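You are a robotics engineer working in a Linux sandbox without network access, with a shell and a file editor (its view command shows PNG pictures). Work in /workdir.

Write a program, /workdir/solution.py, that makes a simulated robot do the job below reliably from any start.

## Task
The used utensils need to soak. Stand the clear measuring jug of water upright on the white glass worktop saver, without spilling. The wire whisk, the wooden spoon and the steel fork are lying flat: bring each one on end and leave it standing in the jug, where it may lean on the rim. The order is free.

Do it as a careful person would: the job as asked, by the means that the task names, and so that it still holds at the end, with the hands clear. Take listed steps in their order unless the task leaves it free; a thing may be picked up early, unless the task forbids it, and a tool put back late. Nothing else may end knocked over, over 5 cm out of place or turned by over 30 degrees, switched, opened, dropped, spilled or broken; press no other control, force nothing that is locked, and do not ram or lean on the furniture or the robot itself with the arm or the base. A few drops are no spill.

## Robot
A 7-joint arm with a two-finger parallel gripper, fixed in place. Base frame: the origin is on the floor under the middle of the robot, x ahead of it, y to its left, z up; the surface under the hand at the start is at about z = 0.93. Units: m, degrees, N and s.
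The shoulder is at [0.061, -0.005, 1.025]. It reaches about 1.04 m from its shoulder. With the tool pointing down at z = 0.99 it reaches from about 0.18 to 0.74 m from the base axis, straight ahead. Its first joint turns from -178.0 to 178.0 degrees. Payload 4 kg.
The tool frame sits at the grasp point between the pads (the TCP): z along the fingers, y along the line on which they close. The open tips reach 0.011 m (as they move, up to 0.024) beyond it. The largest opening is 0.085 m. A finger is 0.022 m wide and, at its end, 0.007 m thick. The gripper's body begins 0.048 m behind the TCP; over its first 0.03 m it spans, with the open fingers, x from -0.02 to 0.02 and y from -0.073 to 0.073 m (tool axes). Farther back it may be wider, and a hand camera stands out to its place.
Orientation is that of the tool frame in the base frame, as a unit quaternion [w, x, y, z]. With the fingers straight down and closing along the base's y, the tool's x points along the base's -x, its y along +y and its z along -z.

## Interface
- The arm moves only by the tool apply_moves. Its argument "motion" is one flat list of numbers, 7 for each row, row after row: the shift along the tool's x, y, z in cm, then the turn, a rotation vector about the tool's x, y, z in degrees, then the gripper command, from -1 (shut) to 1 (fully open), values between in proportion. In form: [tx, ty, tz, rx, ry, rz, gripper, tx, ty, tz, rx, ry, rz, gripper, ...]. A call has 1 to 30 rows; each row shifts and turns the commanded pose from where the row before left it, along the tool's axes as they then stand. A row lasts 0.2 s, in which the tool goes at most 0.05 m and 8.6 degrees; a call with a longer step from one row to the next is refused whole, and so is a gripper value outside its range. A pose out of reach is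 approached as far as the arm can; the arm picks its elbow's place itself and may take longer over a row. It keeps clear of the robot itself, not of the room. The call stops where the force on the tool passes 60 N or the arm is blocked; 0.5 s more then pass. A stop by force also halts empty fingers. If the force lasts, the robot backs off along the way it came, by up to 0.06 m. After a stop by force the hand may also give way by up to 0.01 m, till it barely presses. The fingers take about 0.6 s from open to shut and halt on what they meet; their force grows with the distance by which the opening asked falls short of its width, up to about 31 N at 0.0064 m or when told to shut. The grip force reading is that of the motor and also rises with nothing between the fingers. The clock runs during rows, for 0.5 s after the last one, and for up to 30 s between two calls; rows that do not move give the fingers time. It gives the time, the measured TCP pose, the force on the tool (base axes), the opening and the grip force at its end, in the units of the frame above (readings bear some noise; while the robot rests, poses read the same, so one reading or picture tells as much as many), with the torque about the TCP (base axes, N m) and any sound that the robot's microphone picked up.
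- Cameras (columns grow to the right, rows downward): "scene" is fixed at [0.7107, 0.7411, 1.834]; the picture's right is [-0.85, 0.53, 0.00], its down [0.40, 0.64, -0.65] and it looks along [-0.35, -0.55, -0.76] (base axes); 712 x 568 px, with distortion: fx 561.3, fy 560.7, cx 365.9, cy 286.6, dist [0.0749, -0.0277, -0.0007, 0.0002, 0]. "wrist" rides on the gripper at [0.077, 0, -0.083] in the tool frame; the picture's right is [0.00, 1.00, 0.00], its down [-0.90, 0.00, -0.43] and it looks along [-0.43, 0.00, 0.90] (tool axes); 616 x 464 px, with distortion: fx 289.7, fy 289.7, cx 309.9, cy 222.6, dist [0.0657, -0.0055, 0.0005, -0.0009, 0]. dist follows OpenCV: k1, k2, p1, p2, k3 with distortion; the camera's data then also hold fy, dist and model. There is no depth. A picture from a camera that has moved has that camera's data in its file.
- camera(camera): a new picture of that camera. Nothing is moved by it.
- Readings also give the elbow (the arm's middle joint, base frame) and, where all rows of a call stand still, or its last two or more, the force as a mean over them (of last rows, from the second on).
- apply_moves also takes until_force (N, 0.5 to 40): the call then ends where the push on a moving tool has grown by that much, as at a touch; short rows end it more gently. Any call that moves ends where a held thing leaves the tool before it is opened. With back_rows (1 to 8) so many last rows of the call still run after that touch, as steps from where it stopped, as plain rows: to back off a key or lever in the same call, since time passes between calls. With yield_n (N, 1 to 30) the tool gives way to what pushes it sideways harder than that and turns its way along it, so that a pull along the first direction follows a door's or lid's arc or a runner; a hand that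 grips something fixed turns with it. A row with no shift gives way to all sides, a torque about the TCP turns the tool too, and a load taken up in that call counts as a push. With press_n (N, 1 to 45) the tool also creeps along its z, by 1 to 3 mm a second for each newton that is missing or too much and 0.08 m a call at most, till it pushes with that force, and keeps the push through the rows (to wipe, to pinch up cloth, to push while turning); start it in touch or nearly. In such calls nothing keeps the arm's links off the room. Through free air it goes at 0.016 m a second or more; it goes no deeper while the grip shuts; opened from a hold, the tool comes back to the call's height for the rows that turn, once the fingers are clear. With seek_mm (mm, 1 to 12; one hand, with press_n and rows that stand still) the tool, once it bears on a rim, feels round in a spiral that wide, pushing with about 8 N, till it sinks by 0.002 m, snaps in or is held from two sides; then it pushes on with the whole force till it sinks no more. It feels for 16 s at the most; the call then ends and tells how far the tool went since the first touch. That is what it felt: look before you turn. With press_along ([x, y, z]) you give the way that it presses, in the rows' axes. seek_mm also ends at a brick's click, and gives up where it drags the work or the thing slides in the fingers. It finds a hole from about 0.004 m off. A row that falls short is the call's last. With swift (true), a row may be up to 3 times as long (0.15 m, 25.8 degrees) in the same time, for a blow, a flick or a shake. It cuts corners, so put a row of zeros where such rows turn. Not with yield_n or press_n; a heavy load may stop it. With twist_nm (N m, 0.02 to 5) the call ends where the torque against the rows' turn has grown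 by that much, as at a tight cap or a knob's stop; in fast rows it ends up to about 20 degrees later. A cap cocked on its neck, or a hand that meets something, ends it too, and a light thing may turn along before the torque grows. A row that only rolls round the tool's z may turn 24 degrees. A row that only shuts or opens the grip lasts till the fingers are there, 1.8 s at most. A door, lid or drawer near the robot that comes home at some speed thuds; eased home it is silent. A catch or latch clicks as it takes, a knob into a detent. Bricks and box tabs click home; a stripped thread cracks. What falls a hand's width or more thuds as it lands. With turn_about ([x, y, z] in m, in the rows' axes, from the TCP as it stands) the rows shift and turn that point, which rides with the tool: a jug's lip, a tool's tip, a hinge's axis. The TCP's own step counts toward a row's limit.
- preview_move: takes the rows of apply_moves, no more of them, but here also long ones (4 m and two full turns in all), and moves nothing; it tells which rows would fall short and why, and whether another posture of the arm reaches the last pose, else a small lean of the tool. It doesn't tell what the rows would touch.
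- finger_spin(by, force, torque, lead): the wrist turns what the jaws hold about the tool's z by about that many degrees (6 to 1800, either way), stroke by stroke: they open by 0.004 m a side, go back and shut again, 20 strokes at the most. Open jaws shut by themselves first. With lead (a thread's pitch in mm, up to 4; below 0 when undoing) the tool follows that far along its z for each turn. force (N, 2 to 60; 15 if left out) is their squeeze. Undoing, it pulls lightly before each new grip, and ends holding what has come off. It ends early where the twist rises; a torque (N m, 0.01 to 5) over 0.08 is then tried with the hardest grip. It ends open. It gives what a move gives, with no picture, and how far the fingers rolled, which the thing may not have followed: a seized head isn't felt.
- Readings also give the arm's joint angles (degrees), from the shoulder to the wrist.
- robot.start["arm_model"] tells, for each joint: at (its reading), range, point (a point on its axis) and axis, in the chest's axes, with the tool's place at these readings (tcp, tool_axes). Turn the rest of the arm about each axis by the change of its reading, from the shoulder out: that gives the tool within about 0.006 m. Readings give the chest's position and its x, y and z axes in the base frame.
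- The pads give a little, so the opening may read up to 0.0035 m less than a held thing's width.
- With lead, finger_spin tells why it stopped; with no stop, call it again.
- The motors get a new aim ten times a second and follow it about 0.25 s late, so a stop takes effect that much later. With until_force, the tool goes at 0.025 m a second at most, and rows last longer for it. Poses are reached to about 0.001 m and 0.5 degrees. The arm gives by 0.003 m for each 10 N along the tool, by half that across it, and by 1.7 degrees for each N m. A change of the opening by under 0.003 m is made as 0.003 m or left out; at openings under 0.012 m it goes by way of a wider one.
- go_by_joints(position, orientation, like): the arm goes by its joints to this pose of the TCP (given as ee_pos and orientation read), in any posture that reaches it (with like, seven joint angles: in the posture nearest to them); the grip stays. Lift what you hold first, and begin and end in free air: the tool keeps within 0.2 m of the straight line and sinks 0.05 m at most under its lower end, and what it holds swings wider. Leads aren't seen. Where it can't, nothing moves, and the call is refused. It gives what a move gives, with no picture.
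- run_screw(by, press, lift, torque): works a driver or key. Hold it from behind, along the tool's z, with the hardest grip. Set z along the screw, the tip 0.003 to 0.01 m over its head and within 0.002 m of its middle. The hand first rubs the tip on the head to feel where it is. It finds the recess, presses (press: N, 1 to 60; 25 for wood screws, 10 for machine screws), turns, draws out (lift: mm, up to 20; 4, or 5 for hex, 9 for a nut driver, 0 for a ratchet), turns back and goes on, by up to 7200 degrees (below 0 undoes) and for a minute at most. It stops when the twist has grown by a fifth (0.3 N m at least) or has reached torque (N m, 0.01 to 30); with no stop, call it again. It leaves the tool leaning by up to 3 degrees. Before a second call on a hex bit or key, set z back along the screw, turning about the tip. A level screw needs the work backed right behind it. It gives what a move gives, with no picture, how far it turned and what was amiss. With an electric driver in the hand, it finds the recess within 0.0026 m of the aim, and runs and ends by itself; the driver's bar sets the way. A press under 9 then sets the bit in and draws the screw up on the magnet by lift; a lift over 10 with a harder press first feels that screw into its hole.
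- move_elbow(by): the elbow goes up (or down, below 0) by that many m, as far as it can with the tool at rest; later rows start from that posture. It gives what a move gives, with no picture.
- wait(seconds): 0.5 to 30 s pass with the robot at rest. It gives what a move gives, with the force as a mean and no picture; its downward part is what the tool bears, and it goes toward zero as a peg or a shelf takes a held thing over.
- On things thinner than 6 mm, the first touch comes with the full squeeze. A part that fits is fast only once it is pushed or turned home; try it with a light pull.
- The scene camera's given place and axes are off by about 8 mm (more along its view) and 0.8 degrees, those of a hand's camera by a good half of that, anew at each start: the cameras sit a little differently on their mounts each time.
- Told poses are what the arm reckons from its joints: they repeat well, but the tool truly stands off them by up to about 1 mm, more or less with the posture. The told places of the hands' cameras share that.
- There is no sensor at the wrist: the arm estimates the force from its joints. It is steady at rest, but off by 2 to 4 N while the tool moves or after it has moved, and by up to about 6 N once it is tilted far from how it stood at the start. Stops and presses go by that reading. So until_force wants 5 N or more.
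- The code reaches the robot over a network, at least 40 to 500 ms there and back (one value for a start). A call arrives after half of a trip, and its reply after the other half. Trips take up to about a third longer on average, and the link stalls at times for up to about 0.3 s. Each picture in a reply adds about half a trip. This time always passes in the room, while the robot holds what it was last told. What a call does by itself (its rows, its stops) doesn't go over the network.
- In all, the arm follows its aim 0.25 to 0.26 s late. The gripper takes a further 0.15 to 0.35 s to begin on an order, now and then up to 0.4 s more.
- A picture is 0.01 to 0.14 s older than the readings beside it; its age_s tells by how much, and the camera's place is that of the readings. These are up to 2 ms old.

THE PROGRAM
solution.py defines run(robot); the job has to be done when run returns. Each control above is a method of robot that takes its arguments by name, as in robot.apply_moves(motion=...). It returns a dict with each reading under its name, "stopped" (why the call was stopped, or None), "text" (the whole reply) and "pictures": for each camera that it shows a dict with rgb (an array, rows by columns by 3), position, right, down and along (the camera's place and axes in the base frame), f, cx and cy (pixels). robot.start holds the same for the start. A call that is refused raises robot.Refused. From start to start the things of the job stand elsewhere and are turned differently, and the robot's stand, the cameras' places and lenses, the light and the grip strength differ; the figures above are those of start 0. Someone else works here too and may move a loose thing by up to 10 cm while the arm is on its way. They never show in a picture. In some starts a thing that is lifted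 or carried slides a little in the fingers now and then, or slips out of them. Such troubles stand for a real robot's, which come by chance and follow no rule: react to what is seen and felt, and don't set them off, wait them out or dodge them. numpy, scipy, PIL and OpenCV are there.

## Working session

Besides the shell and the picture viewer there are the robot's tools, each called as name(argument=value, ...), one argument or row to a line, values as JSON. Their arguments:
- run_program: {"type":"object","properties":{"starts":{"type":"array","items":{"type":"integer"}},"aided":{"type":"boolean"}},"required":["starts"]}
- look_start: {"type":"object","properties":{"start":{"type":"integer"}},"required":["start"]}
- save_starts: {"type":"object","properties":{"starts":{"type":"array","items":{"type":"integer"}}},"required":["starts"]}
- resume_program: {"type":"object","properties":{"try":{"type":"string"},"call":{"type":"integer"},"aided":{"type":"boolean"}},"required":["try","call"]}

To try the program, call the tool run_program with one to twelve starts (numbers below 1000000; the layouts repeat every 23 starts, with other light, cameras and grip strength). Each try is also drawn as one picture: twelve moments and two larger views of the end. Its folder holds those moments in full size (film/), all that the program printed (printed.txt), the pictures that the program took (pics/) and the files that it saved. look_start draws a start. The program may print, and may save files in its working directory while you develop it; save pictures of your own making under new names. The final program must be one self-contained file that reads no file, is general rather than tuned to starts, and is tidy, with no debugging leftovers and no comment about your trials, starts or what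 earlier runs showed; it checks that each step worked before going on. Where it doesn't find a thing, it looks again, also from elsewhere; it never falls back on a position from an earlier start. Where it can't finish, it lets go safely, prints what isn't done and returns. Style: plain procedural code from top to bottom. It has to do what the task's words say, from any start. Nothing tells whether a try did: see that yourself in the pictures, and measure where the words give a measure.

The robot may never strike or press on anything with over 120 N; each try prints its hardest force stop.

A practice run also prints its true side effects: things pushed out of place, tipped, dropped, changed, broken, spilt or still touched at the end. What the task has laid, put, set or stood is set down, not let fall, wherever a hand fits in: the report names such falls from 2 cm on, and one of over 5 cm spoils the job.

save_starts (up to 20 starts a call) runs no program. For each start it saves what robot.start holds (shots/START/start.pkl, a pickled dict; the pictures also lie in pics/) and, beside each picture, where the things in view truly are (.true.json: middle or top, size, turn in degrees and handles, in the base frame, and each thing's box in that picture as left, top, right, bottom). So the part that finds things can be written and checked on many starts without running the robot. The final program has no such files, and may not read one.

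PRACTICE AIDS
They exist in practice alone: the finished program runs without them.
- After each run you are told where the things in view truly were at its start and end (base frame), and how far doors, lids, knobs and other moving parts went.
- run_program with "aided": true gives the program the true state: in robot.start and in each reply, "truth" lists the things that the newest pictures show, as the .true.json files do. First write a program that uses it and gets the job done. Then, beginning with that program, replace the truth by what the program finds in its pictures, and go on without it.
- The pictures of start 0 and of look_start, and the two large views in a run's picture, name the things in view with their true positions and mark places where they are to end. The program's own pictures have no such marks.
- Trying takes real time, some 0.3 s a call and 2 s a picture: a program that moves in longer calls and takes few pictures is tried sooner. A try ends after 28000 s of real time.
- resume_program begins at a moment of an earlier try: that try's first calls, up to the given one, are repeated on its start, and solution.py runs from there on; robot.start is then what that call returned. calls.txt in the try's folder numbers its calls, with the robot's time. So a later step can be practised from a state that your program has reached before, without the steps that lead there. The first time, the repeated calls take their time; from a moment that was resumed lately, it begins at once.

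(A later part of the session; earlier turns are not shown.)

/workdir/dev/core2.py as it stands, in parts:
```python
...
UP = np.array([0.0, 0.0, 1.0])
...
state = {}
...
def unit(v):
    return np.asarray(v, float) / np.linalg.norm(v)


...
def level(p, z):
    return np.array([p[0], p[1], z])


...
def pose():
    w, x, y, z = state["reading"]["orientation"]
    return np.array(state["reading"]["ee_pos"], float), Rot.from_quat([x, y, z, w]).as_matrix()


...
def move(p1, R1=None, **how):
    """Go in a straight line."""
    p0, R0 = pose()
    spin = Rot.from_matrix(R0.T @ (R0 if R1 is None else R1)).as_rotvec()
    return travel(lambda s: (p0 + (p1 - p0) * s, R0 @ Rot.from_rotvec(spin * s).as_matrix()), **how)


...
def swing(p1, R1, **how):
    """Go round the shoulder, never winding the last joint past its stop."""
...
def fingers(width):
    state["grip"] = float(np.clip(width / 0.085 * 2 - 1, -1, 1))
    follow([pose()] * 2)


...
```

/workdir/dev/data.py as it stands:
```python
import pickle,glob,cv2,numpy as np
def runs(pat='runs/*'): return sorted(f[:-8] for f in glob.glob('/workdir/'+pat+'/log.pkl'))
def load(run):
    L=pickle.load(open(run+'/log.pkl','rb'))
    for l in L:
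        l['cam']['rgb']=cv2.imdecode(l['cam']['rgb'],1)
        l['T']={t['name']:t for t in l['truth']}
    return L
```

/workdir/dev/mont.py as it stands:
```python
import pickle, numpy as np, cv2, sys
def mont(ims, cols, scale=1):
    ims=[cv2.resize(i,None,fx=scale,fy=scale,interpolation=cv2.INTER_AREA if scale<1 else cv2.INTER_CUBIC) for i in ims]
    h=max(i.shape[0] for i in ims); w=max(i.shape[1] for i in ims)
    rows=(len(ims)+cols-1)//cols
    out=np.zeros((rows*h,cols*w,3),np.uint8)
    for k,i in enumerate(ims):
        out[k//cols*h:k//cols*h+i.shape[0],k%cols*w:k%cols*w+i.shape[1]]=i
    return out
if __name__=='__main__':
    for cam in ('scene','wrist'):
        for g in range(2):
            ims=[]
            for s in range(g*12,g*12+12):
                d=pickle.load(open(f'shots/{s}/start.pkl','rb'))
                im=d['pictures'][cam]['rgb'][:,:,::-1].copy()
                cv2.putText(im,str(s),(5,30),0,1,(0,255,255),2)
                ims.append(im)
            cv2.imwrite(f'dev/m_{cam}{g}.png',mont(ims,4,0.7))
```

View /workdir/runs/019_start7/film.png

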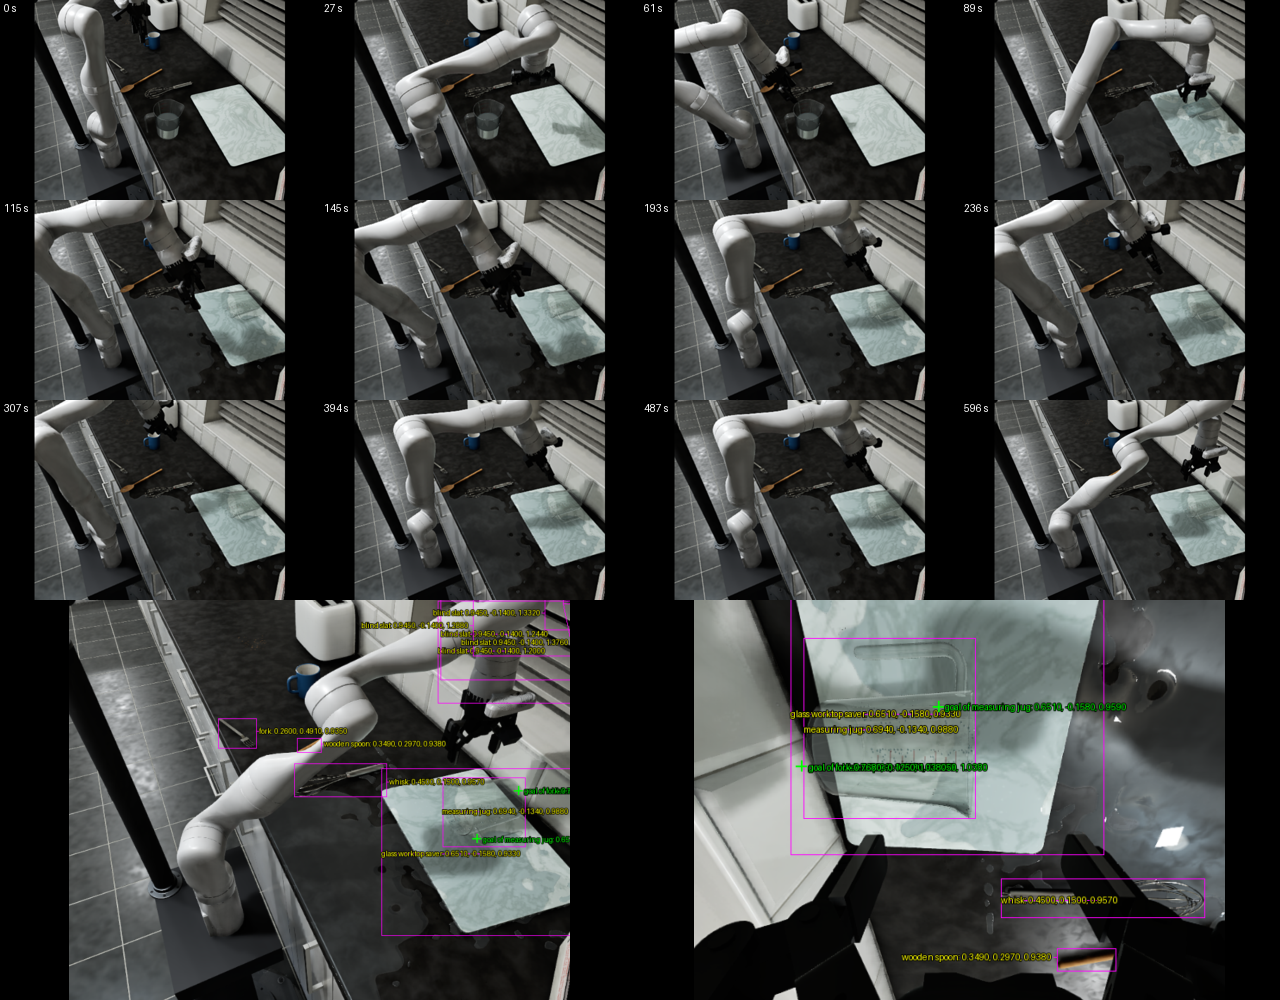

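```bash
cd /workdir; cat dev/wrap.py dev/env.py dev/ov.py dev/crop.py; ls runs/019_start7 runs/019_start7/film; ls runs/019_start7/pics | head -30
```

```text
# ======== dev wrapper (logging only)
import pickle
LOG = []; TXT = []
NAMES = {'saver': 'glass worktop saver', 'jug': 'measuring jug', 'spoon': 'wooden spoon', 'fork': 'fork', 'whisk': 'whisk'}
TRUTH = {}
def say(*a, loud=False):
    t = "%5.1f " % state["reading"]["time"] + " ".join(str(x) for x in a); TXT.append(t)
    if loud: print(t)
class Spy:
    def __init__(s, r): s.r = r; s.start = r.start; s.Refused = r.Refused; s.n = 0
    def __getattr__(s, k):
        def f(**kw):
            o = getattr(s.r, k)(**kw); s.n += 1
            for t in o.get("truth") or []: TRUTH[t["name"]] = t
            if k == "camera":
                import inspect
                c = dict(o["pictures"][kw["camera"]]); c["rgb"] = cv2.imencode(".png", c["rgb"])[1]
                tag = [f.function for f in inspect.stack()[2:5] if f.function not in ("look_from", "w")][0]
                LOG.append(dict(tag=tag, cam=c, truth=o.get("truth") or [], pose=pose(), opening=state["reading"]["opening"], which=kw["camera"], mount=state["mount"], saver=state.get("saver"), finds=[], call=s.n))
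            elif state.get("watch") is not None: say("  ", k, np.round(o["contact_force"], 0), (o["stopped"] or "")[:20], in_jug(state["watch"]))
            if k != "camera" and o.get("stopped") and "until_force" not in kw: say("STOP", o["stopped"][16:50], np.round(o["ee_pos"], 3), loud=True)
            return o
        return f
def true_place(n):
    t = TRUTH.get(NAMES[n])
    if t is None: return None
    c = np.array(t['centre']) - (0.0145 * heading(t['yaw']) if n == 'jug' else 0)
    return np.array([c[0], c[1], t['foot_top_z'][0], t['yaw']])
_likeness, _locate = likeness, locate
def locate(name, pictures, centre=SHOULDER, reach=0.8, leniency=0):
    sc = []
    def spy(n, p, place):
        v = _likeness(n, p, place); sc.append((v, place)); return v
    globals()["likeness"] = spy
    r = _locate(name, pictures, centre, reach, leniency)
    globals()["likeness"] = _likeness
    v, b = max(sc, key=lambda x: x[0]); t = true_place(name)
    nxt = max([s for s, p in sc if np.hypot(*(p - b)[:2]) > 0.03 or (name != "jug" and abs(wrap(p[3] - b[3])) > 30)] + [0])
    e = "" if t is None else "err %.1f %.1f %.1f" % (*((turn(UP, -t[3]) @ level(b[:3] - t[:3], 0))[:2] * 1000), wrap(b[3] - t[3]))
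    bad = t is not None and (np.hypot(*(b - t)[:2]) > 0.008 or (abs(wrap(b[3] - t[3])) > 15 and LOG[-1]['tag'] in ('move_jug', 'pick', 'survey')))
    LOG[-1]["finds"].append(dict(name=name, n=len(pictures), centre=centre, reach=reach, score=v, place=b, truth=t))
    say("locate", name, LOG[-1]["tag"], "#%d" % (len(LOG) - 1), "%.2f next %.2f" % (v, nxt), e, "NONE" if r is None else "", loud=(r is not None) if reach == 0.4 else (r is None or bad))
    return r
def traced(n, loud=lambda r: False):
    f = globals()[n]
    def w(*a, **k):
        say(">", n, a[0] if isinstance(a[0], str) else "", "call", state["robot"].n); r = f(*a, **k); q = state["reading"]
        say("<", n, a[0] if isinstance(a[0], str) else "", r if isinstance(r, (bool, np.bool_)) else r is not None, np.round(q["ee_pos"], 3), "open", q["opening"], loud=loud(r)); say("    q", np.round(q["joint angles"]).astype(int))
        return r
    globals()[n] = w
no = lambda r: r is None or r is False or r is np.False_
for n in ("move_jug", "pick", "stand_in_jug"): traced(n, no)
traced("lift")
_home = go_home
def go_home(a):
    state["watch"] = None; _home(a)
traced("move_aside", lambda r: True)
def in_jug(jug):
    out = ""
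    for n in UTENSILS:
        t = TRUTH.get(NAMES[n])
        if not t: continue
        c = turn(UP, -azimuth(jug[:3])) @ (np.array(t["centre"]) - jug[:3])
        if np.hypot(*c[:2]) < 0.12:
            out += " | %s r%.0f a%.0f z%.0f..%.0f" % (n[:2], np.hypot(*c[:2]) * 1000, bearing(c), *((np.array(t["foot_top_z"]) - jug[2]) * 1000))
            if t.get("handles"):
                h = np.array(t["handles"][0]) - t["centre"]; out += " L%.0f" % np.degrees(np.arctan2(np.hypot(*h[:2]), h[2]))
    return out
_in_hand, _lower = in_hand, lower_into_jug
def rel(name):
    t = TRUTH.get(NAMES[name]); p, R = pose()
    return np.zeros(3) if not t else R.T @ (np.array(t["centre"]) - p) * 1000
def in_hand(name, place):
    state["rel0"] = rel(name); return _in_hand(name, place)
def lower_into_jug(name, held, jug):
    d = rel(name) - state["rel0"]
    say("in hand", name, np.round(d, 1), "call", state["robot"].n, loud=np.linalg.norm(d) > 6)
    state['watch'] = jug; r = _lower(name, held, jug); p, R = pose()
    say("lowered", name, r, "foot z %.1f" % ((p + R @ held[0] - jug[:3])[2] * 1000 - 4 - UTENSILS[name]["ball"] * 1000), in_jug(jug), loud=not r)
    state["jug"] = jug
    return r
_run = run
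def run(robot):
    try:
        _run(Spy(robot))
        if "jug" in state and TRUTH:
            Spy(robot).wait(seconds=5); Spy(robot).camera(camera="scene"); say("END", in_jug(state["jug"]), loud=True)
    finally:
        pickle.dump(LOG, open("log.pkl", "wb")); open("trace.txt", "w").write("\n".join(TXT))
import sys,time,os; sys.path.insert(0,'/workdir/dev')
from data import *
from mont import mont
for f in ('core2','shapes','see','job'): exec(open('/workdir/dev/%s.py'%f).read())
np.set_printoptions(precision=2,suppress=True,linewidth=200)
N={'saver':'glass worktop saver','jug':'measuring jug','spoon':'wooden spoon','fork':'fork','whisk':'whisk'}
def true(T,n):
    t=T[N[n]]; c=np.array(t['centre'])-(0.0145*heading(t['yaw']) if n=='jug' else 0)
    return np.array([c[0],c[1],t['foot_top_z'][0],t['yaw']])
def err(p,t,n=''):
    d=turn(UP,-t[3])@level(p[:3]-t[:3],0); y=wrap(p[3]-t[3])
    if n=='saver': y=wrap(2*y)/2
    return '%5.1f %5.1f %5.1f'%(d[0]*1e3,d[1]*1e3,y)
def prep(l):
    picture=dict(l['cam'])
    picture["grey"] = cv2.GaussianBlur(picture["rgb"].astype(np.float32).mean(2), (0, 0), 0.7)
    picture["free"] = free_pixels(picture, *l['pose'], l['opening'])
    picture["field"] = edge_field(picture["rgb"], picture["free"])
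    return picture
def setup(L):
    l=[l for l in L if l.get('saver') is not None][0]; state.update(mount=l['mount'],saver=l['saver'])
exec(open('/workdir/dev/env.py').read())
ims=[]
for spec in sys.argv[1:]:
    run,ks=spec.split(':'); L=load(run); setup(L)
    for k in map(int,ks.split(',')):
        l=L[k]; p=l['cam']; im=p['rgb'][:,:,::-1].copy()
        for f in [f for j in range(k,min(k+6,len(L))) for f in L[j]['finds'] if j-f['n']<k]:
            w=OUTLINES[f['name']][:,6]
            for q in project(p,placed(OUTLINES[f['name']],f['place'][None])[0][0])[w>0][::2]: cv2.circle(im,tuple(q.round().astype(int)),0,(0,255,0),-1)
        cv2.putText(im,'%s %d %s'%(run[-11:],k,l['tag']),(5,20),0,.6,(0,255,255),2); ims.append(im)
cv2.imwrite('dev/a.png',mont(ims,3,1))
import sys,pickle,cv2,numpy as np; sys.path.insert(0,'dev')
from mont import mont
ims=[]
for spec in sys.argv[1:]:
    run,ks=spec.split(':'); L=pickle.load(open(run+'/log.pkl','rb'))
    for k in map(int,ks.split(',')):
        im=cv2.imdecode(L[k]['cam']['rgb'],1)[:,:,::-1]
        im=im[0:290,165:455] if L[k]['tag']!='stand_in_jug' else im[0:290,290:580]
        im=cv2.resize(im,(580,580),interpolation=cv2.INTER_CUBIC); cv2.putText(im,'%s %d %s'%(run[-12:],k,L[k]['tag']),(5,20),0,.6,(0,0,255),2); ims.append(im)
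cv2.imwrite('dev/a.png',mont(ims,3,1))
runs/019_start7:
calls.txt
film
film.png
log.pkl
pics
printed.txt
solution.py
trace.txt

runs/019_start7/film:
00_0s.png
01_27s.png
02_61s.png
03_89s.png
04_115s.png
05_145s.png
06_193s.png
07_236s.png
08_307s.png
09_394s.png
10_487s.png
11_596s.png
000_scene.json
000_scene.png
000_wrist.json
000_wrist.png
005_wrist.json
005_wrist.png
009_wrist.json
009_wrist.png
012_wrist.json
012_wrist.png
016_wrist.json
016_wrist.png
020_wrist.json
020_wrist.png
024_wrist.json
024_wrist.png
028_wrist.json
028_wrist.png
032_wrist.json
032_wrist.png
036_wrist.json
036_wrist.png
053_wrist.json
053_wrist.png
057_wrist.json
057_wrist.png
062_wrist.json
062_wrist.png
066_wrist.json
066_wrist.png
```

```bash
cd /workdir; cat dev/shapes.py dev/see.py
```

```text
# ---------------------------------------------------------------- outlines of the things
# In a thing's own frame: x towards a utensil's head or the jug's handle, z up from its support.

def stroke(corners, weight, number):
    """Rows of point, tangent, weight and number along a line; a weight below 0 means that no edge belongs there."""
    corners = np.array(corners, float)
    run = np.r_[0, np.cumsum(np.linalg.norm(np.diff(corners, axis=0), axis=1))]
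    at = np.linspace(0, run[-1], int(np.clip(run[-1] / 0.004, 3, 60)) + 1)
    points = np.column_stack([np.interp(at, run, c) for c in corners.T])
    steps = np.diff(points, axis=0)
    return np.column_stack([points[1:] - steps / 2, steps / np.linalg.norm(steps, axis=1, keepdims=True),
                            np.tile([weight / len(steps), number], (len(steps), 1))])


def outline(*halves):
    """A mirror-symmetric outline from the strokes of its left half, the main one (handle or rim) first."""
    left = np.vstack([stroke(corners, weight, k) for k, (weight, corners) in enumerate(halves)])
    rows = np.vstack([left, left * [1, -1, 1, 1, -1, 1, 1, 1]])
    rows[:, 6] /= rows[rows[:, 6] > 0, 6].sum()
    return rows


def arc(x, a, b, z, start=0, end=180):
    return [(x + a * np.cos(t), b * np.sin(t), z) for t in np.radians(np.linspace(start, end, 25))]


OUTLINES = {
    "jug": outline(
        (6, arc(0, 0.059, 0.059, 0.145, 0, 144)),
        (1.5, [(-0.0477, 0.0347, 0.145), (-0.0635, 0.016, 0.145), (-0.073, 0, 0.145)]),
        (1, [(0.062, 0.011, 0.134), (0.09, 0.011, 0.134)]),
        (5, arc(0, 0.0525, 0.0525, 0.069)),
        (2, arc(0, 0.05, 0.05, 0.008))),
    "spoon": outline(
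        (6, [(-0.143, 0.0065, 0.0075), (0.063, 0.0055, 0.0085)]),
        (1, arc(-0.143, 0.0065, 0.0065, 0.0075, 90, 180)),
        (4, arc(0.108, 0.043, 0.0245, 0.01, 0, 165)),
        (-1, [(-0.18, 0.0065, 0.0075), (-0.155, 0.0065, 0.0075)])),
    "fork": outline(
        (6, [(-0.095, 0.005, 0.0045), (0.041, 0.005, 0.011)]),
        (0.7, [(-0.095, 0, 0.0045), (-0.095, 0.005, 0.0045)]),
        (0.7, [(0.042, 0.006, 0.011), (0.042, 0.012, 0.011)]),
        (0.7, [(0.058, 0, 0.0065), (0.058, 0.009, 0.0065)]),
        (2, [(0.043, 0.0115, 0.011), (0.058, 0.0115, 0.0065), (0.095, 0.0115, 0.007)]),
        (1, [(0.06, 0.0035, 0.006), (0.095, 0.0035, 0.007)]),
        (-1, [(-0.13, 0.005, 0.0045), (-0.1, 0.005, 0.0045)]),
        (-1, [(0.1, 0.007, 0.007), (0.125, 0.007, 0.007)]),
        (-1, [(0.0, 0.013, 0.01), (0.036, 0.013, 0.01)])),
    "whisk": outline(
        (5, [(-0.13, 0.009, 0.012), (-0.022, 0.009, 0.02)]),
        (1, [(-0.13, 0, 0.016), (-0.13, 0.008, 0.012)]),
        (0.7, [(-0.018, 0, 0.024), (-0.018, 0.007, 0.02)]),
        (3, [(-0.016, 0.004, 0.02), (0.04, 0.0165, 0.025), (0.1, 0.026, 0.03)]),
        (2, arc(0.1, 0.0445, 0.026, 0.03, 0, 90)),
        (-1, [(-0.175, 0.01, 0.01), (-0.145, 0.01, 0.01)]))}


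# ---------------------------------------------------------------- pictures

def project(picture, points, mount=None):
    """Pixels of points in a wrist picture; mount is the shift and turn of the camera off its told place."""
    mount = state["mount"] if mount is None else mount
    R = np.column_stack([picture["right"], picture["down"], picture["along"]])
    d = (points - picture["position"] - R @ mount[:3]) @ (R @ Rot.from_rotvec(mount[3:6]).as_matrix())
    depth = np.maximum(d[..., 2], 0.01)
    x, y = np.clip(d[..., 0] / depth, -2, 2), np.clip(d[..., 1] / depth, -2, 2)
    k1, k2, p1, p2, k3 = picture["dist"]
    r2 = x * x + y * y
    gain = 1 + r2 * (k1 + r2 * (k2 + r2 * k3))
    return np.stack([picture["cx"] + picture["f"] * (x * gain + 2 * p1 * x * y + p2 * (r2 + 2 * x * x)),
                     picture["cy"] + picture["fy"] * (y * gain + 2 * p2 * x * y + p1 * (r2 + 2 * y * y))], -1)


def sample(image, pixels):
    return cv2.remap(image, pixels.astype(np.float32), None, cv2.INTER_LINEAR)


def floor_plan(xs, ys, z):
    return np.stack(np.meshgrid(xs, ys, z, indexing="ij"), -1)[:, :, 0]


def free_pixels(picture, p, R, opening):
    """1 where the hand leaves the view free."""
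    free = np.zeros(picture["rgb"].shape[:2], np.uint8)
    free[3:-3, 3:-3] = 1
    half, tip = opening / 2, 0.024 - 0.013 * (opening / 0.085) ** 3
    pad = (-0.015, 0.015), (half - 0.004, half + 0.014), (tip - 0.045, tip + 0.003)
    link = (-0.022, 0.022), (half - 0.004, 0.078), (-0.06, tip - 0.036)
    body = (0.0, 0.036), (0.0, 0.04), (-0.07, -0.062)
    for xs, ys, zs in (pad, link, body):
        for side in (1, -1):
            corners = np.array([[x, y * side, z] for x in xs for y in ys for z in zs])
            pixels = project(picture, p + corners @ R.T, np.zeros(6))
            cv2.fillConvexPoly(free, cv2.convexHull(pixels.astype(np.int32)), 0)
    return free.astype(np.float32)


def edge_field(rgb, free):
    """Per pixel: its sharpness as an edge, as a vector at twice the edge's angle, and whether it is free."""
    tone = cv2.GaussianBlur(np.sqrt(rgb.astype(np.float32) + 4), (0, 0), 0.8)
    gx, gy = cv2.Sobel(tone, -1, 1, 0), cv2.Sobel(tone, -1, 0, 1)
    xx, yy, xy = (gx * gx).sum(2), (gy * gy).sum(2), (gx * gy).sum(2)
    scale = cv2.GaussianBlur(xx + yy, (0, 0), 2.5) + 3 * np.median((xx + yy)[free > 0]) + 1e-3
    return np.dstack([(yy - xx) / scale, -2 * xy / scale, np.ones_like(xx)]) * free[..., None]


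def look():
    """A wrist picture, taken at rest."""
    state["reading"] = state["robot"].wait(seconds=0.5)
    picture = dict(state["robot"].camera(camera="wrist")["pictures"]["wrist"])
    picture["grey"] = cv2.GaussianBlur(picture["rgb"].astype(np.float32).mean(2), (0, 0), 0.7)
    picture["free"] = free_pixels(picture, *pose(), state["reading"]["opening"])
    picture["field"] = edge_field(picture["rgb"], picture["free"])
    return picture


def look_from(poses):
    """Pictures from these tool poses, with the fingers open."""
    state["grip"] = 1.0
    pictures = []
    for p, R in poses:
        if not swing(p, R) and state["reading"]["stopped"]:
            raise Trouble("the arm met something on its way to a viewpoint")
        pictures.append(look())
    return pictures


# ---------------------------------------------------------------- finding things
# A place is (x, y, z of the support, yaw).

def find_saver(pictures):
    """The place of a light oblong of the saver's size in darker surroundings, or None."""
    cell, half = 0.005, 58
    xs, ys = np.arange(-0.8, 1.3, cell), np.arange(-1.3, 1.3, cell)
    total = seen = 0
    for picture in pictures:
        pixels = project(picture, floor_plan(xs, ys, SAVER_TOP))
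        free = sample(picture["free"], pixels)
        total, seen = total + sample(picture["grey"], pixels) * free, seen + free
    light = total / np.maximum(seen, 1)
    plan = np.clip(light / np.percentile(light[seen > 0.5], 97) * 4 - 2, -1, 1) * np.minimum(seen, 1)
    span = np.arange(-half, half + 1) * cell
    fits = []
    for yaw in range(0, 180, 2):
        beyond = (np.abs(floor_plan(span, span, 0) @ turn(UP, yaw)) - SAVER_HALF)[..., :2].max(2)
        inside, around = beyond < 0, (beyond > 0) & (beyond < 0.025)
        template = (inside / inside.sum() - around / around.sum()) / 2
        scores = cv2.matchTemplate(plan.astype(np.float32), template.astype(np.float32), cv2.TM_CCORR)
        i, j = np.unravel_index(np.argmax(scores), scores.shape)
        fits.append((scores[i, j], xs[i + half], ys[j + half], WORKTOP, yaw))
    return np.array(max(fits)[1:]) if max(fits)[0] > 0.62 else None


def calibrate(pictures, saver):
    """Fit the camera's mount and the saver's place to the saver's edges in several pictures."""
    run = np.linspace(-0.88, 0.88, 40)[:, None]
    sides = [(heading(a), heading(a + 90)) for a in (0, 90, 180, 270)]
    border = np.vstack([(n + t * run) * SAVER_HALF for n, t in sides])
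    outward = np.vstack([n + 0 * run for n, t in sides])
    # Unknowns: the mount (6), the saver's shift and turn (3), and how far bright edges bloom.
    spread = np.array([0.005, 0.005, 0.008, 0.008, 0.008, 0.008, 1, 1, 1, 0.5])

    def edge(picture, v, shift=0):
        Q = turn(UP, saver[3] + np.degrees(v[8]))
        points = level(saver[:2] + v[6:8], SAVER_TOP) + (border + shift) @ Q.T
        side_shows = np.sum((picture["position"] - points) * (outward @ Q.T), 1) > 0
        return project(picture, points - np.outer(side_shows, UP) * 0.0035, v[:6])

    def marks_in(picture, v, span):
        offsets = np.arange(-span, span + 0.01, 0.25)
        pixels = edge(picture, v)
        tangent = edge(picture, v, np.cross(UP, outward) * 0.001) - pixels
        normal = tangent[:, ::-1] * [1, -1] / np.maximum(np.linalg.norm(tangent, axis=1, keepdims=True), 1e-9)
        normal *= np.sign(np.sum(normal * (edge(picture, v, outward * 0.001) - pixels), 1))[:, None]
        lines = pixels[:, None] + offsets[:, None] * normal[:, None]
        drop = sample(picture["grey"], lines - normal[:, None]) - sample(picture["grey"], lines + normal[:, None])
        weight = np.maximum(drop - 0.7 * drop.max(1, keepdims=True), 0) + 1e-9
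        found = pixels + normal * (weight @ offsets / weight.sum(1))[:, None]
        return picture, found, normal, (drop.max(1) > 25) & (sample(picture["free"], lines).min(1) > 0.99)

    def misfit(v, marks):
        gaps = [(np.sum((found - edge(picture, v)) * normal, 1) - v[9])[good]
                for picture, found, normal, good in marks]
        return np.concatenate(gaps + [v / spread * 0.5])

    v = np.zeros(10)
    for span, loss in ((14, "soft_l1"), (4, "cauchy"), (2.5, "cauchy")):
        marks = [marks_in(picture, v, span) for picture in pictures]
        fit = least_squares(misfit, v, args=(marks,), x_scale=np.minimum(spread, 0.01), loss=loss, f_scale=0.4)
        v = fit.x
    if len(fit.fun) < 150 or np.median(np.abs(fit.fun)) > 0.6:
        raise Trouble("the saver's edges are not seen clearly")
    return v[:6], saver + [v[6], v[7], 0, np.degrees(v[8])]


def saver_margin(p):
    """How far a point lies inside the saver's border."""
    saver = state["saver"]
    return (SAVER_HALF - np.abs((p[:3] - saver[:3]) @ turn(UP, saver[3])))[:2].min()


def edge_match(pictures, points, tangents, blur):
    """How well the pictures show edges through the points along the tangents, and whether they see them."""
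    total = seen = 0
    for picture in pictures:
        pixels = project(picture, points)
        t = project(picture, points + tangents * 0.001) - pixels
        angle = 2 * np.arctan2(t[..., 1], t[..., 0])
        sigma = blur * picture["f"] / max(picture["position"][2] - points[..., 2].mean(), 0.1)
        field = sample(cv2.GaussianBlur(picture["field"], (0, 0), max(sigma, 0.3)), pixels)
        total = total + field[..., 0] * np.cos(angle) + field[..., 1] * np.sin(angle)
        seen = seen + field[..., 2]
    return total / np.maximum(seen, 1), np.minimum(seen, 1)


def placed(rows, places):
    """The points and tangents of an outline at each of several places."""
    R = Rot.from_rotvec(np.radians(places[:, 3:]) * UP).as_matrix().transpose(0, 2, 1)
    return places[:, None, :3] + rows[:, :3] @ R, rows[:, 3:6] @ R


def rough_places(name, pictures, centre, reach):
    """The best few places round a centre where a thing's outline fits a plan of the pictures' edges."""
    rows, cell = OUTLINES[name], 0.003
    half = int(np.hypot(rows[:, 0], rows[:, 1]).max() / cell) + 2
    xs, ys = (c + np.arange(-reach - half * cell, reach + half * cell, cell) for c in centre[:2])
    storey = np.round(rows[:, 2] / 0.07)
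    plans = {}
    for k in set(storey):
        points = floor_plan(xs, ys, support(centre) + rows[storey == k, 2].mean())
        plans[k] = np.dstack([edge_match(pictures, points, heading(a), 0.002)[0] for a in (0, 45)])
    out_of_reach = np.hypot(*(floor_plan(xs, ys, 0) - SHOULDER)[half:-half, half:-half, :2].T).T > 0.79
    found = []
    for yaw in range(0, 360, 3):
        (points,), (tangents,) = placed(rows, np.array([[0, 0, 0, yaw]]))
        angle = 2 * np.arctan2(tangents[:, 1], tangents[:, 0])
        votes = np.column_stack([np.cos(angle), np.sin(angle)]) * rows[:, 6:7]
        cells = np.round(points[:, :2] / cell).astype(int) + half
        scores = -9.0 * out_of_reach
        for k, plan in plans.items():
            template = np.zeros((2 * half + 1, 2 * half + 1, 2), np.float32)
            np.add.at(template, tuple(cells[storey == k].T), votes[storey == k])
            scores = scores + cv2.matchTemplate(plan.astype(np.float32), template, cv2.TM_CCORR)
        i, j = np.unravel_index(np.argmax(scores), scores.shape)
        found.append((scores[i, j], xs[i + half], ys[j + half], yaw))
    places = []
    for score, x, y, yaw in sorted(found, reverse=True):
        if all(np.hypot(x - p[0], y - p[1]) > 0.015 or abs(wrap(yaw - p[3])) > 10 for p in places):
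            places.append(np.array([x, y, support(np.array([x, y, 0])), yaw]))
    return places[:12]


def support(p):
    return SAVER_TOP if saver_margin(p) > 0 else WORKTOP


def refine(name, pictures, place):
    """The place nearby where a thing's outline fits best."""
    rows = OUTLINES[name]
    arm = np.abs(rows[:, 0]).max()
    grid = np.mgrid[-3:4, -2:3, -2:3].reshape(3, -1).T
    for step in (0.0025, 0.0012, 0.0005, 0.0002):
        shifts = grid[:, :2] @ turn(UP, place[3]).T[:2] * step
        places = place + np.column_stack([shifts, np.degrees(grid[:, 2] * step / arm)])
        place = places[np.argmax(edge_match(pictures, *placed(rows, places), step * 0.6)[0] @ rows[:, 6])]
    return place


def likeness(name, pictures, place):
    """Up to 1 where both the main stroke and the rest of a thing's outline show, and no edges run on beyond it."""
    rows = OUTLINES[name]
    match = np.tanh(1.2 * edge_match(pictures, *placed(rows, place[None]), 0.0008)[0][0])
    weight, main = rows[:, 6], rows[:, 7] == 0
    shown = [max(np.average(match[part], weights=weight[part]), 0) for part in (main, ~main & (weight > 0))]
    return np.sqrt(np.prod(shown)) + 1.5 * np.maximum(match, 0) @ np.minimum(weight, 0)


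def locate(name, pictures, centre=SHOULDER, reach=0.8, leniency=0.0):
    """The place of a thing round a centre, or None where the pictures don't show it."""
    places = [refine(name, pictures, place) for place in rough_places(name, pictures, centre, reach)]
    scores = [likeness(name, pictures, place) for place in places]
    return places[np.argmax(scores)] if max(scores) > LIKE_ENOUGH[name] - leniency else None


def apart(a, b):
    """How far two places differ, taking the turn at the end of a 0.1 m arm."""
    return np.hypot(*(a - b)[:2]) + 0.1 * abs(np.radians(wrap(a[3] - b[3])))
```

View /workdir/runs/019_start7/film/03_89s.png

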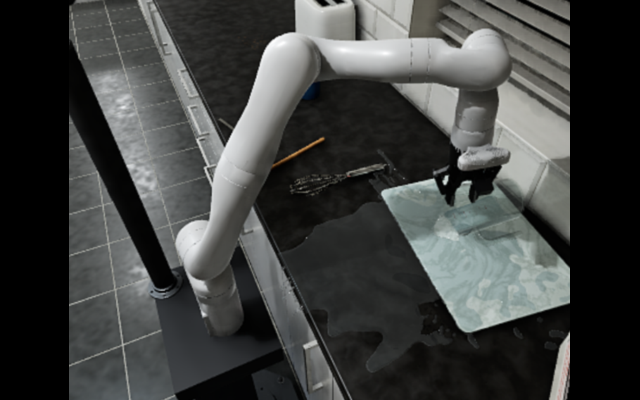

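```bash
cd /workdir; cat runs/019_start7/printed.txt | head -20; python3 dev/ov.py runs/019_start7:7,8,9; python3 - <<'E'
exec(open('/workdir/dev/env.py').read())
L=load('runs/019_start7')
for k in (6,7,8,9,10):
    l=L[k]; print(k,l['tag'],l['call'],l['pose'][0],[ (t['name'],t['centre'],t['yaw'],t['size'] if 'size' in t else None,t['foot_top_z']) for t in l['truth'] if 'jug' in t['name']])
E
```

```text
100.9 locate jug check_jug #10 0.18 next 0.17 err -18.6 -80.3 139.9 NONE
116.3 locate jug survey #12 0.20 next 0.19 err -177.3 -53.3 -137.8 NONE
146.8 locate jug survey #17 0.24 next 0.24 err -421.0 -687.5 66.3 NONE
177.8 locate jug survey #23 0.28 next 0.23 err -11.1 -66.6 -42.8 
194.7 locate jug move_jug #24 0.24 next 0.00 err -1.3 -12.6 146.7 NONE
194.7 < move_jug  False [ 0.576 -0.09   1.189] open 0.0848
210.8 locate jug survey #26 0.19 next 0.17 err -176.8 -50.3 132.7 NONE
240.8 locate jug survey #31 0.24 next 0.23 err -420.6 -687.3 63.3 NONE
271.8 locate jug survey #37 0.28 next 0.24 err -11.1 -66.3 -42.6 
289.1 locate jug move_jug #38 0.26 next 0.00 err -1.4 -12.9 148.6 
295.3 locate jug move_jug #39 0.15 next 0.06 err 6.1 -22.3 70.8 NONE
295.3 < move_jug  False [ 0.622 -0.115  1.115] open 0.0848
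315.1 locate jug survey #41 0.20 next 0.19 err -177.6 -53.1 -137.8 NONE
345.8 locate jug survey #46 0.24 next 0.23 err -420.8 -684.5 66.4 NONE
377.1 locate jug survey #52 0.27 next 0.23 err -10.9 -66.1 -42.9 
395.0 locate jug move_jug #53 0.24 next 0.00 err -0.7 -11.9 145.4 NONE
395.0 < move_jug  False [ 0.579 -0.091  1.189] open 0.0848
410.1 locate jug survey #55 0.20 next 0.17 err -178.1 -52.3 137.8 NONE
440.0 locate jug survey #60 0.23 next 0.23 err 194.1 -479.7 -125.5 NONE
470.7 locate jug survey #66 0.28 next 0.24 err -11.3 -66.2 -43.3 
6 get_bearings 22 [ 0.43 -0.1   1.28] [('measuring jug', [0.31, -0.082, 1.002], 172.0, [0.173, 0.12, 0.145], [0.93, 1.075])]
7 move_jug 25 [ 0.27 -0.07  1.18] [('measuring jug', [0.31, -0.082, 1.002], 172.0, [0.173, 0.12, 0.145], [0.93, 1.075])]
8 move_jug 28 [ 0.35 -0.14  1.11] [('measuring jug', [0.31, -0.082, 1.002], 172.0, [0.173, 0.12, 0.145], [0.93, 1.075])]
9 check_jug 41 [ 0.42 -0.1   1.24] [('measuring jug', [0.694, -0.134, 0.988], -96.0, [0.173, 0.12, 0.145], [0.908, 1.068])]
10 check_jug 44 [0.52 0.04 1.24] [('measuring jug', [0.694, -0.134, 0.988], -96.0, [0.173, 0.12, 0.145], [0.908, 1.068])]
```

```bash
cd /workdir; cat > solution.py <<'E'
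import numpy as np
def run(robot):
    s=robot.start
    print(s["text"][:900])
    for t in s.get("truth") or []:
        if 'jug' in t['name']: print(t)
    o=robot.camera(camera="scene"); robot.camera(camera="wrist")
    for t in o.get("truth") or []:
        if 'jug' in t['name']: print(t)
E
```

```text
(no output)
```

resume_program(
  try="019_start7",
  call=34,
  aided=true,
)

```text
start 7: the program ran to its end; ended at 86 s after 2 calls; force stops 0; side effects: jug tipped; spilled 49 ml or g; jug is still touched; something was spilt; picture: runs/020_start7/film.png
truly, at the start (base frame, m): measuring jug middle [0.31, -0.082, 1.002], turned 172.0 degrees; glass worktop saver middle [0.65, -0.158, 0.933], turned -7.0 degrees; whisk middle [0.45, 0.15, 0.957], turned 180.0 degrees; wooden spoon middle [0.349, 0.297, 0.938], turned -162.0 degrees; fork middle [0.26, 0.491, 0.935], turned -74.0 degrees
truly, at the end (base frame, m): measuring jug middle [0.676, -0.095, 1.031], turned 35.0 degrees; glass worktop saver middle [0.651, -0.158, 0.933], turned -7.0 degrees; whisk middle [0.45, 0.15, 0.957], turned 180.0 degrees; wooden spoon middle [0.349, 0.297, 0.938], turned -162.0 degrees; fork middle [0.26, 0.491, 0.935], turned -74.0 degrees; blind slat middle [0.945, -0.14, 1.2], turned to 0.0 degrees (shut -2.0, open 62.0); blind slat middle [0.945, -0.14, 1.244], turned to 0.0 degrees (shut -2.0, open 62.0); blind slat middle [0.945, -0.14, 1.288], turned to 0.0 degrees (shut -2.0, open 62.0); blind slat middle [0.945, -0.14, 1.332], turned to 0.0 degrees (shut -2.0, open 62.0); lower microwave door middle [0.475, -0.563, 1.062], turned to 0.0 degrees (shut 0.0, open 100.0)
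truly, parts that move: lower microwave door turns from 0 (shut) to 100 (open) degrees: 0 at the start, 0 to 0 on the way, 0 at the end; blind slat turns from -2 (shut) to 62 (open) degrees: 0 at the start, 0 to 0 on the way, 0 at the end; blind slat turns from -2 (shut) to 62 (open) degrees: 0 at the start, 0 to 0 on the way, 0 at the end; blind slat turns from -2 (shut) to 62 (open) degrees: 0 at the start, 0 to 0 on the way, 0 at the end; blind slat turns from -2 (shut) to 62 (open) degrees: 0 at the start, 0 to 0 on the way, 0 at the end
time: 84.8
ee_pos: [0.5955, -0.1393, 1.0828]
orientation: [0.022, -0.595, 0.803, -0.036]
contact_force: [-1.1, 1.4, -4.6]
torque: [-0.41, 0.33, -0.04]
opening: 0.0036
grasp_force: 41.4
joint angles: [5.8, 33.2, 41.1, 60.0, -21.8, 88.7, -77.9]
elbow: [0.2939, 0.0168, 1.374]
joints allow a turn about the tool's z of: [110.0, -280.0]
chest position: [0.0001, 0.0001, 1.0249]
chest axes: [[1.0, 0.0, -0.0002], [0.0, 1.0, 0.0], [0.0002, 0.0, 1.0]]
{'name': 'measuring jug', 'centre': [0.676, -0.095, 1.031], 'size': [0.173, 0.12, 0.145], 'yaw': 35.0, 'tilt': 46, 'foot_top_z': [0.905, 1.157], 'handles': [[0.726, -0.064, 1.086]]}
{'name': 'measuring jug', 'centre': [0.676, -0.095, 1.031], 'size': [0.173, 0.12, 0.145], 'yaw': 35.0, 'tilt': 46, 'foot_top_z': [0.905, 1.157], 'handles': [[0.726, -0.064, 1.086]]}
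```

```bash
cd /workdir; ls runs/020_start7/pics | tail; python3 - <<'E'
import cv2,glob,numpy as np
f=sorted(glob.glob('runs/020_start7/pics/*.png'))[-2:]
print(f)
a=[cv2.imread(x) for x in f]; h=max(i.shape[0] for i in a)
cv2.imwrite('dev/a.png',np.hstack([np.pad(i,((0,h-i.shape[0]),(0,0),(0,0))) for i in a]))
E
```

```text
046_scene.json
046_scene.png
047_wrist.json
047_wrist.png
['runs/020_start7/pics/046_scene.png', 'runs/020_start7/pics/047_wrist.png']
```

View /workdir/dev/a.png

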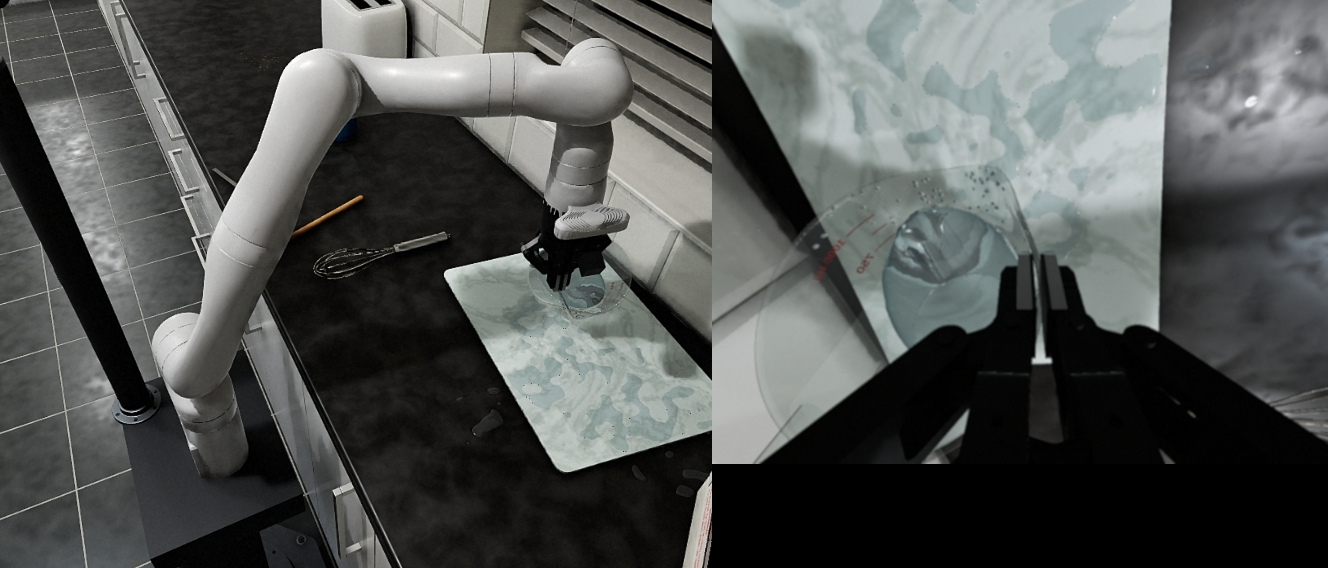

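resume_program(
  try="019_start7",
  call=32,
  aided=true,
)

```text
start 7: the program ran to its end; ended at 78 s after 2 calls; force stops 0; side effects: jug is still touched; picture: runs/021_start7/film.png
truly, at the start (base frame, m): measuring jug middle [0.31, -0.082, 1.002], turned 172.0 degrees; glass worktop saver middle [0.65, -0.158, 0.933], turned -7.0 degrees; whisk middle [0.45, 0.15, 0.957], turned 180.0 degrees; wooden spoon middle [0.349, 0.297, 0.938], turned -162.0 degrees; fork middle [0.26, 0.491, 0.935], turned -74.0 degrees
truly, at the end (base frame, m): measuring jug middle [0.309, -0.08, 1.026], turned 172.0 degrees; glass worktop saver middle [0.65, -0.158, 0.933], turned -7.0 degrees; whisk middle [0.45, 0.15, 0.957], turned 180.0 degrees; wooden spoon middle [0.349, 0.297, 0.938], turned -162.0 degrees; fork middle [0.26, 0.491, 0.935], turned -74.0 degrees; lower microwave door middle [0.475, -0.563, 1.062], turned to 0.0 degrees (shut 0.0, open 100.0)
truly, parts that move: lower microwave door turns from 0 (shut) to 100 (open) degrees: 0 at the start, 0 to 0 on the way, 0 at the end
time: 76.4
ee_pos: [0.3499, -0.1337, 1.0852]
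orientation: [-0.05, 0.971, 0.232, -0.011]
contact_force: [-0.7, 1.0, -8.1]
torque: [-0.39, -0.13, 0.0]
opening: 0.0036
grasp_force: 41.7
joint angles: [-7.3, 4.3, 23.1, 95.3, -5.0, 85.6, 57.9]
elbow: [0.0929, -0.0102, 1.444]
joints allow a turn about the tool's z of: [230.0, -120.0]
chest position: [0.0001, 0.0001, 1.0249]
chest axes: [[1.0, 0.0, -0.0001], [0.0, 1.0, 0.0], [0.0001, 0.0, 1.0]]
{'name': 'measuring jug', 'centre': [0.309, -0.08, 1.026], 'size': [0.173, 0.12, 0.145], 'yaw': 172.0, 'tilt': 1, 'foot_top_z': [0.952, 1.1], 'handles': [[0.229, -0.069, 1.034]]}
{'name': 'measuring jug', 'centre': [0.309, -0.08, 1.026], 'size': [0.173, 0.12, 0.145], 'yaw': 172.0, 'tilt': 1, 'foot_top_z': [0.952, 1.1], 'handles': [[0.23, -0.069, 1.034]]}
```

```bash
cd /workdir; cat dev/core2.py > solution.py; cat >> solution.py <<'E'

def run(robot):
    state.update(robot=robot, reading=robot.start, grip=-1.0)
    robot.camera(camera="scene"); robot.camera(camera="wrist")
    p,R=pose()
    R1=Rot.from_quat([-0.595, 0.803, -0.036,0.022]).as_matrix(); p1=np.array([0.5955,-0.1393,1.0852])
    W=[]
    global follow
    f0=follow
    follow=lambda way,**k: W.extend(way)
    swing(p1,R1,step=0.015,turn_step=4)
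    follow=f0
    print(len(W))
    for k in range(0,len(W),2):
        follow(W[k:k+2]); o=state["reading"]
        t=[t for t in o["truth"] if 'jug' in t['name']][0]; p,R=pose()
        print(k,o['time'],np.round(p,3),o['contact_force'],o['opening'],t['centre'],t['tilt'],t['foot_top_z'],np.round(R.T@(np.array(t['centre'])-p)*1000),o['stopped'])
E
```

```text
(no output)
```

resume_program(
  try="019_start7",
  call=32,
  aided=true,
)

```text
start 7: the program ran to its end; ended at 99 s after 19 calls; force stops 0; side effects: jug tipped; spilled 43 ml or g; jug is still touched; something was spilt; picture: runs/022_start7/film.png
truly, at the start (base frame, m): measuring jug middle [0.31, -0.082, 1.002], turned 172.0 degrees; glass worktop saver middle [0.65, -0.158, 0.933], turned -7.0 degrees; whisk middle [0.45, 0.15, 0.957], turned 180.0 degrees; wooden spoon middle [0.349, 0.297, 0.938], turned -162.0 degrees; fork middle [0.26, 0.491, 0.935], turned -74.0 degrees
truly, at the end (base frame, m): measuring jug middle [0.674, -0.105, 1.031], turned 38.0 degrees; glass worktop saver middle [0.654, -0.159, 0.933], turned -8.0 degrees; whisk middle [0.45, 0.15, 0.957], turned 180.0 degrees; wooden spoon middle [0.349, 0.297, 0.938], turned -162.0 degrees; fork middle [0.26, 0.491, 0.935], turned -74.0 degrees; blind slat middle [0.945, -0.14, 1.2], turned to 0.0 degrees (shut -2.0, open 62.0); blind slat middle [0.945, -0.14, 1.244], turned to 0.0 degrees (shut -2.0, open 62.0); blind slat middle [0.945, -0.14, 1.288], turned to 0.0 degrees (shut -2.0, open 62.0); blind slat middle [0.945, -0.14, 1.332], turned to 0.0 degrees (shut -2.0, open 62.0); lower microwave door middle [0.475, -0.563, 1.062], turned to 0.0 degrees (shut 0.0, open 100.0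)
truly, parts that move: lower microwave door turns from 0 (shut) to 100 (open) degrees: 0 at the start, 0 to 0 on the way, 0 at the end; blind slat turns from -2 (shut) to 62 (open) degrees: 0 at the start, 0 to 0 on the way, 0 at the end; blind slat turns from -2 (shut) to 62 (open) degrees: 0 at the start, 0 to 0 on the way, 0 at the end; blind slat turns from -2 (shut) to 62 (open) degrees: 0 at the start, 0 to 0 on the way, 0 at the end; blind slat turns from -2 (shut) to 62 (open) degrees: 0 at the start, 0 to 0 on the way, 0 at the end; blind slat turns from -2 (shut) to 62 (open) degrees: 0 at the start, 0 to 0 on the way, 0 at the end
34
0 78.6 [ 0.364 -0.136  1.085] [-0.1, -0.7, -8.8] 0.0036 [0.33, -0.078, 1.026] 1 [0.951, 1.1] [-12. -60.  65.] None
2 79.8 [ 0.378 -0.139  1.085] [-1.0, 0.3, 1.5] 0.0032 [0.352, -0.077, 1.004] 1 [0.93, 1.077] [-12. -60.  86.] None
4 81.7 [ 0.392 -0.14   1.085] [-0.1, 0.0, -1.2] 0.0032 [0.375, -0.075, 1.003] 1 [0.93, 1.076] [-11. -60.  86.] None
6 82.9 [ 0.406 -0.142  1.086] [-2.5, 1.2, 1.3] 0.0032 [0.398, -0.077, 1.004] 1 [0.929, 1.078] [-11. -59.  86.] None
8 84.1 [ 0.42  -0.144  1.086] [-3.5, 0.1, -0.4] 0.0032 [0.421, -0.078, 1.004] 2 [0.929, 1.078] [-11. -60.  85.] None
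10 86.0 [ 0.434 -0.146  1.086] [-2.8, -0.7, 0.7] 0.0032 [0.444, -0.081, 1.003] 1 [0.93, 1.077] [-12. -61.  85.] None
12 87.2 [ 0.446 -0.145  1.089] [-11.0, 0.2, 12.3] 0.0032 [0.457, -0.078, 1.009] 7 [0.925, 1.093] [-17. -62.  83.] None
14 88.4 [ 0.466 -0.15   1.091] [-6.8, -2.7, 18.4] 0.0036 [0.477, -0.079, 1.017] 18 [0.916, 1.119] [-33. -62.  76.] None
16 89.6 [ 0.476 -0.15   1.089] [-11.6, -6.5, 27.0] 0.004 [0.489, -0.075, 1.021] 27 [0.909, 1.134] [-43. -61.  69.] None
18 90.8 [ 0.494 -0.145  1.078] [-5.7, -5.4, 13.8] 0.0052 [0.506, -0.061, 1.024] 41 [0.9, 1.147] [-58. -60.  56.] None
20 92.0 [ 0.506 -0.145  1.08 ] [-7.9, -2.3, 4.6] 0.0072 [0.515, -0.061, 1.024] 46 [0.898, 1.15] [-67. -50.  56.] None
22 93.2 [ 0.521 -0.144  1.082] [-8.1, 2.9, -1.9] 0.0112 [0.526, -0.061, 1.024] 51 [0.898, 1.15] [-76. -34.  58.] None
24 94.4 [ 0.54  -0.148  1.087] [-0.9, 0.5, -0.2] 0.0049 [0.593, -0.082, 1.031] 37 [0.911, 1.152] [-54. -62.  59.] None
26 95.6 [ 0.551 -0.145  1.089] [-3.5, -1.3, 2.9] 0.0049 [0.607, -0.083, 1.031] 38 [0.909, 1.153] [-55. -60.  61.] None
28 96.8 [ 0.565 -0.142  1.089] [-2.4, 0.7, 8.8] 0.0049 [0.63, -0.088, 1.031] 38 [0.909, 1.153] [-56. -60.  61.] None
30 98.0 [ 0.581 -0.142  1.087] [-6.1, 2.7, 12.8] 0.0049 [0.653, -0.097, 1.031] 39 [0.909, 1.153] [-56. -60.  61.] None
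32 99.1 [ 0.596 -0.139  1.086] [-7.3, -0.7, 13.6] 0.0049 [0.675, -0.104, 1.031] 39 [0.909, 1.153] [-57. -60.  61.] None
```

```bash
cd /workdir
cat dev/core2.py > solution.py; cat >> solution.py <<'E'

def run(robot):
    state.update(robot=robot, reading=robot.start, grip=-1.0)
    robot.camera(camera="scene"); robot.camera(camera="wrist")
    p,R=pose()
    R1=Rot.from_quat([-0.595, 0.803, -0.036,0.022]).as_matrix(); p1=np.array([0.5955,-0.1393,1.0852])
    W=[]
    global follow
    f0=follow
    follow=lambda way,**k: W.extend(way)
    swing(p1,R1,step=0.015,turn_step=4)
    follow=f0
    def show(k):
        o=state["reading"]
        t=[t for t in o["truth"] if 'jug' in t['name']][0]; p,R=pose()
        print(k,o['time'],np.round(p,3),o['contact_force'],o['torque'],o['opening'],t['centre'],t['tilt'],t['foot_top_z'],np.round(R.T@(np.array(t['centre'])-p)*1000),o['stopped'])
    for k in range(0,len(W),5):
        ok=follow(W[k:k+5],until_force=7); show(k)
        state["reading"]=robot.wait(seconds=0.5); show('w')
        if not ok: break
    q=pose()[0]; move(q+unit(level(p-q,0))*0.025,step=0.005); show('back')
    move(pose()[0]-UP*0.026,step=0.002,until_force=7); show('down')
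    fingers(0.04); show('open')
E
```

```text
(no output)
```

resume_program(
  try="019_start7",
  call=32,
  aided=true,
)

```text
start 7: the program ran to its end; ended at 86 s after 7 calls; force stops 0; side effects: none; picture: runs/023_start7/film.png
truly, at the start (base frame, m): measuring jug middle [0.31, -0.082, 1.002], turned 172.0 degrees; glass worktop saver middle [0.65, -0.158, 0.933], turned -7.0 degrees; whisk middle [0.45, 0.15, 0.957], turned 180.0 degrees; wooden spoon middle [0.349, 0.297, 0.938], turned -162.0 degrees; fork middle [0.26, 0.491, 0.935], turned -74.0 degrees
truly, at the end (base frame, m): measuring jug middle [0.32, -0.073, 1.002], turned 161.0 degrees; glass worktop saver middle [0.65, -0.158, 0.933], turned -7.0 degrees; whisk middle [0.45, 0.15, 0.957], turned 180.0 degrees; wooden spoon middle [0.349, 0.297, 0.938], turned -162.0 degrees; fork middle [0.26, 0.491, 0.935], turned -74.0 degrees; lower microwave door middle [0.475, -0.563, 1.062], turned to 0.0 degrees (shut 0.0, open 100.0)
truly, parts that move: lower microwave door turns from 0 (shut) to 100 (open) degrees: 0 at the start, 0 to 0 on the way, 0 at the end
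0 79.4 [ 0.373 -0.138  1.086] [1.4, -1.3, 0.6] [0.09, 0.04, 0.08] 0.0076 [0.345, -0.078, 1.002] 0 [0.93, 1.075] [-11. -57.  90.] stopped in row 5: the force on the tool changed by as much as was asked; the commanded pose now lies on the row's line, as far along as the tool got
w 80.8 [ 0.373 -0.137  1.086] [1.7, -0.7, 1.4] [-0.04, 0.22, 0.06] 0.0032 [0.345, -0.076, 1.002] 0 [0.93, 1.075] [-10. -59.  90.] None
back 82.7 [ 0.349 -0.134  1.086] [2.6, -1.0, 0.8] [0.07, 0.12, -0.07] 0.0032 [0.321, -0.072, 1.003] 0 [0.93, 1.075] [-10. -60.  89.] None
down 84.2 [ 0.349 -0.134  1.086] [1.5, 1.0, 0.0] [-0.02, 0.05, -0.1] 0.0032 [0.32, -0.072, 1.003] 0 [0.93, 1.075] [-11. -60.  89.] stopped in row 3: the force on the tool changed by as much as was asked; the commanded pose now lies on the row's line, as far along as the tool got
open 86.0 [ 0.349 -0.134  1.086] [1.5, 0.5, -0.8] [0.18, 0.21, -0.05] 0.04 [0.32, -0.073, 1.002] 0 [0.93, 1.075] [-11. -58.  90.] None
```

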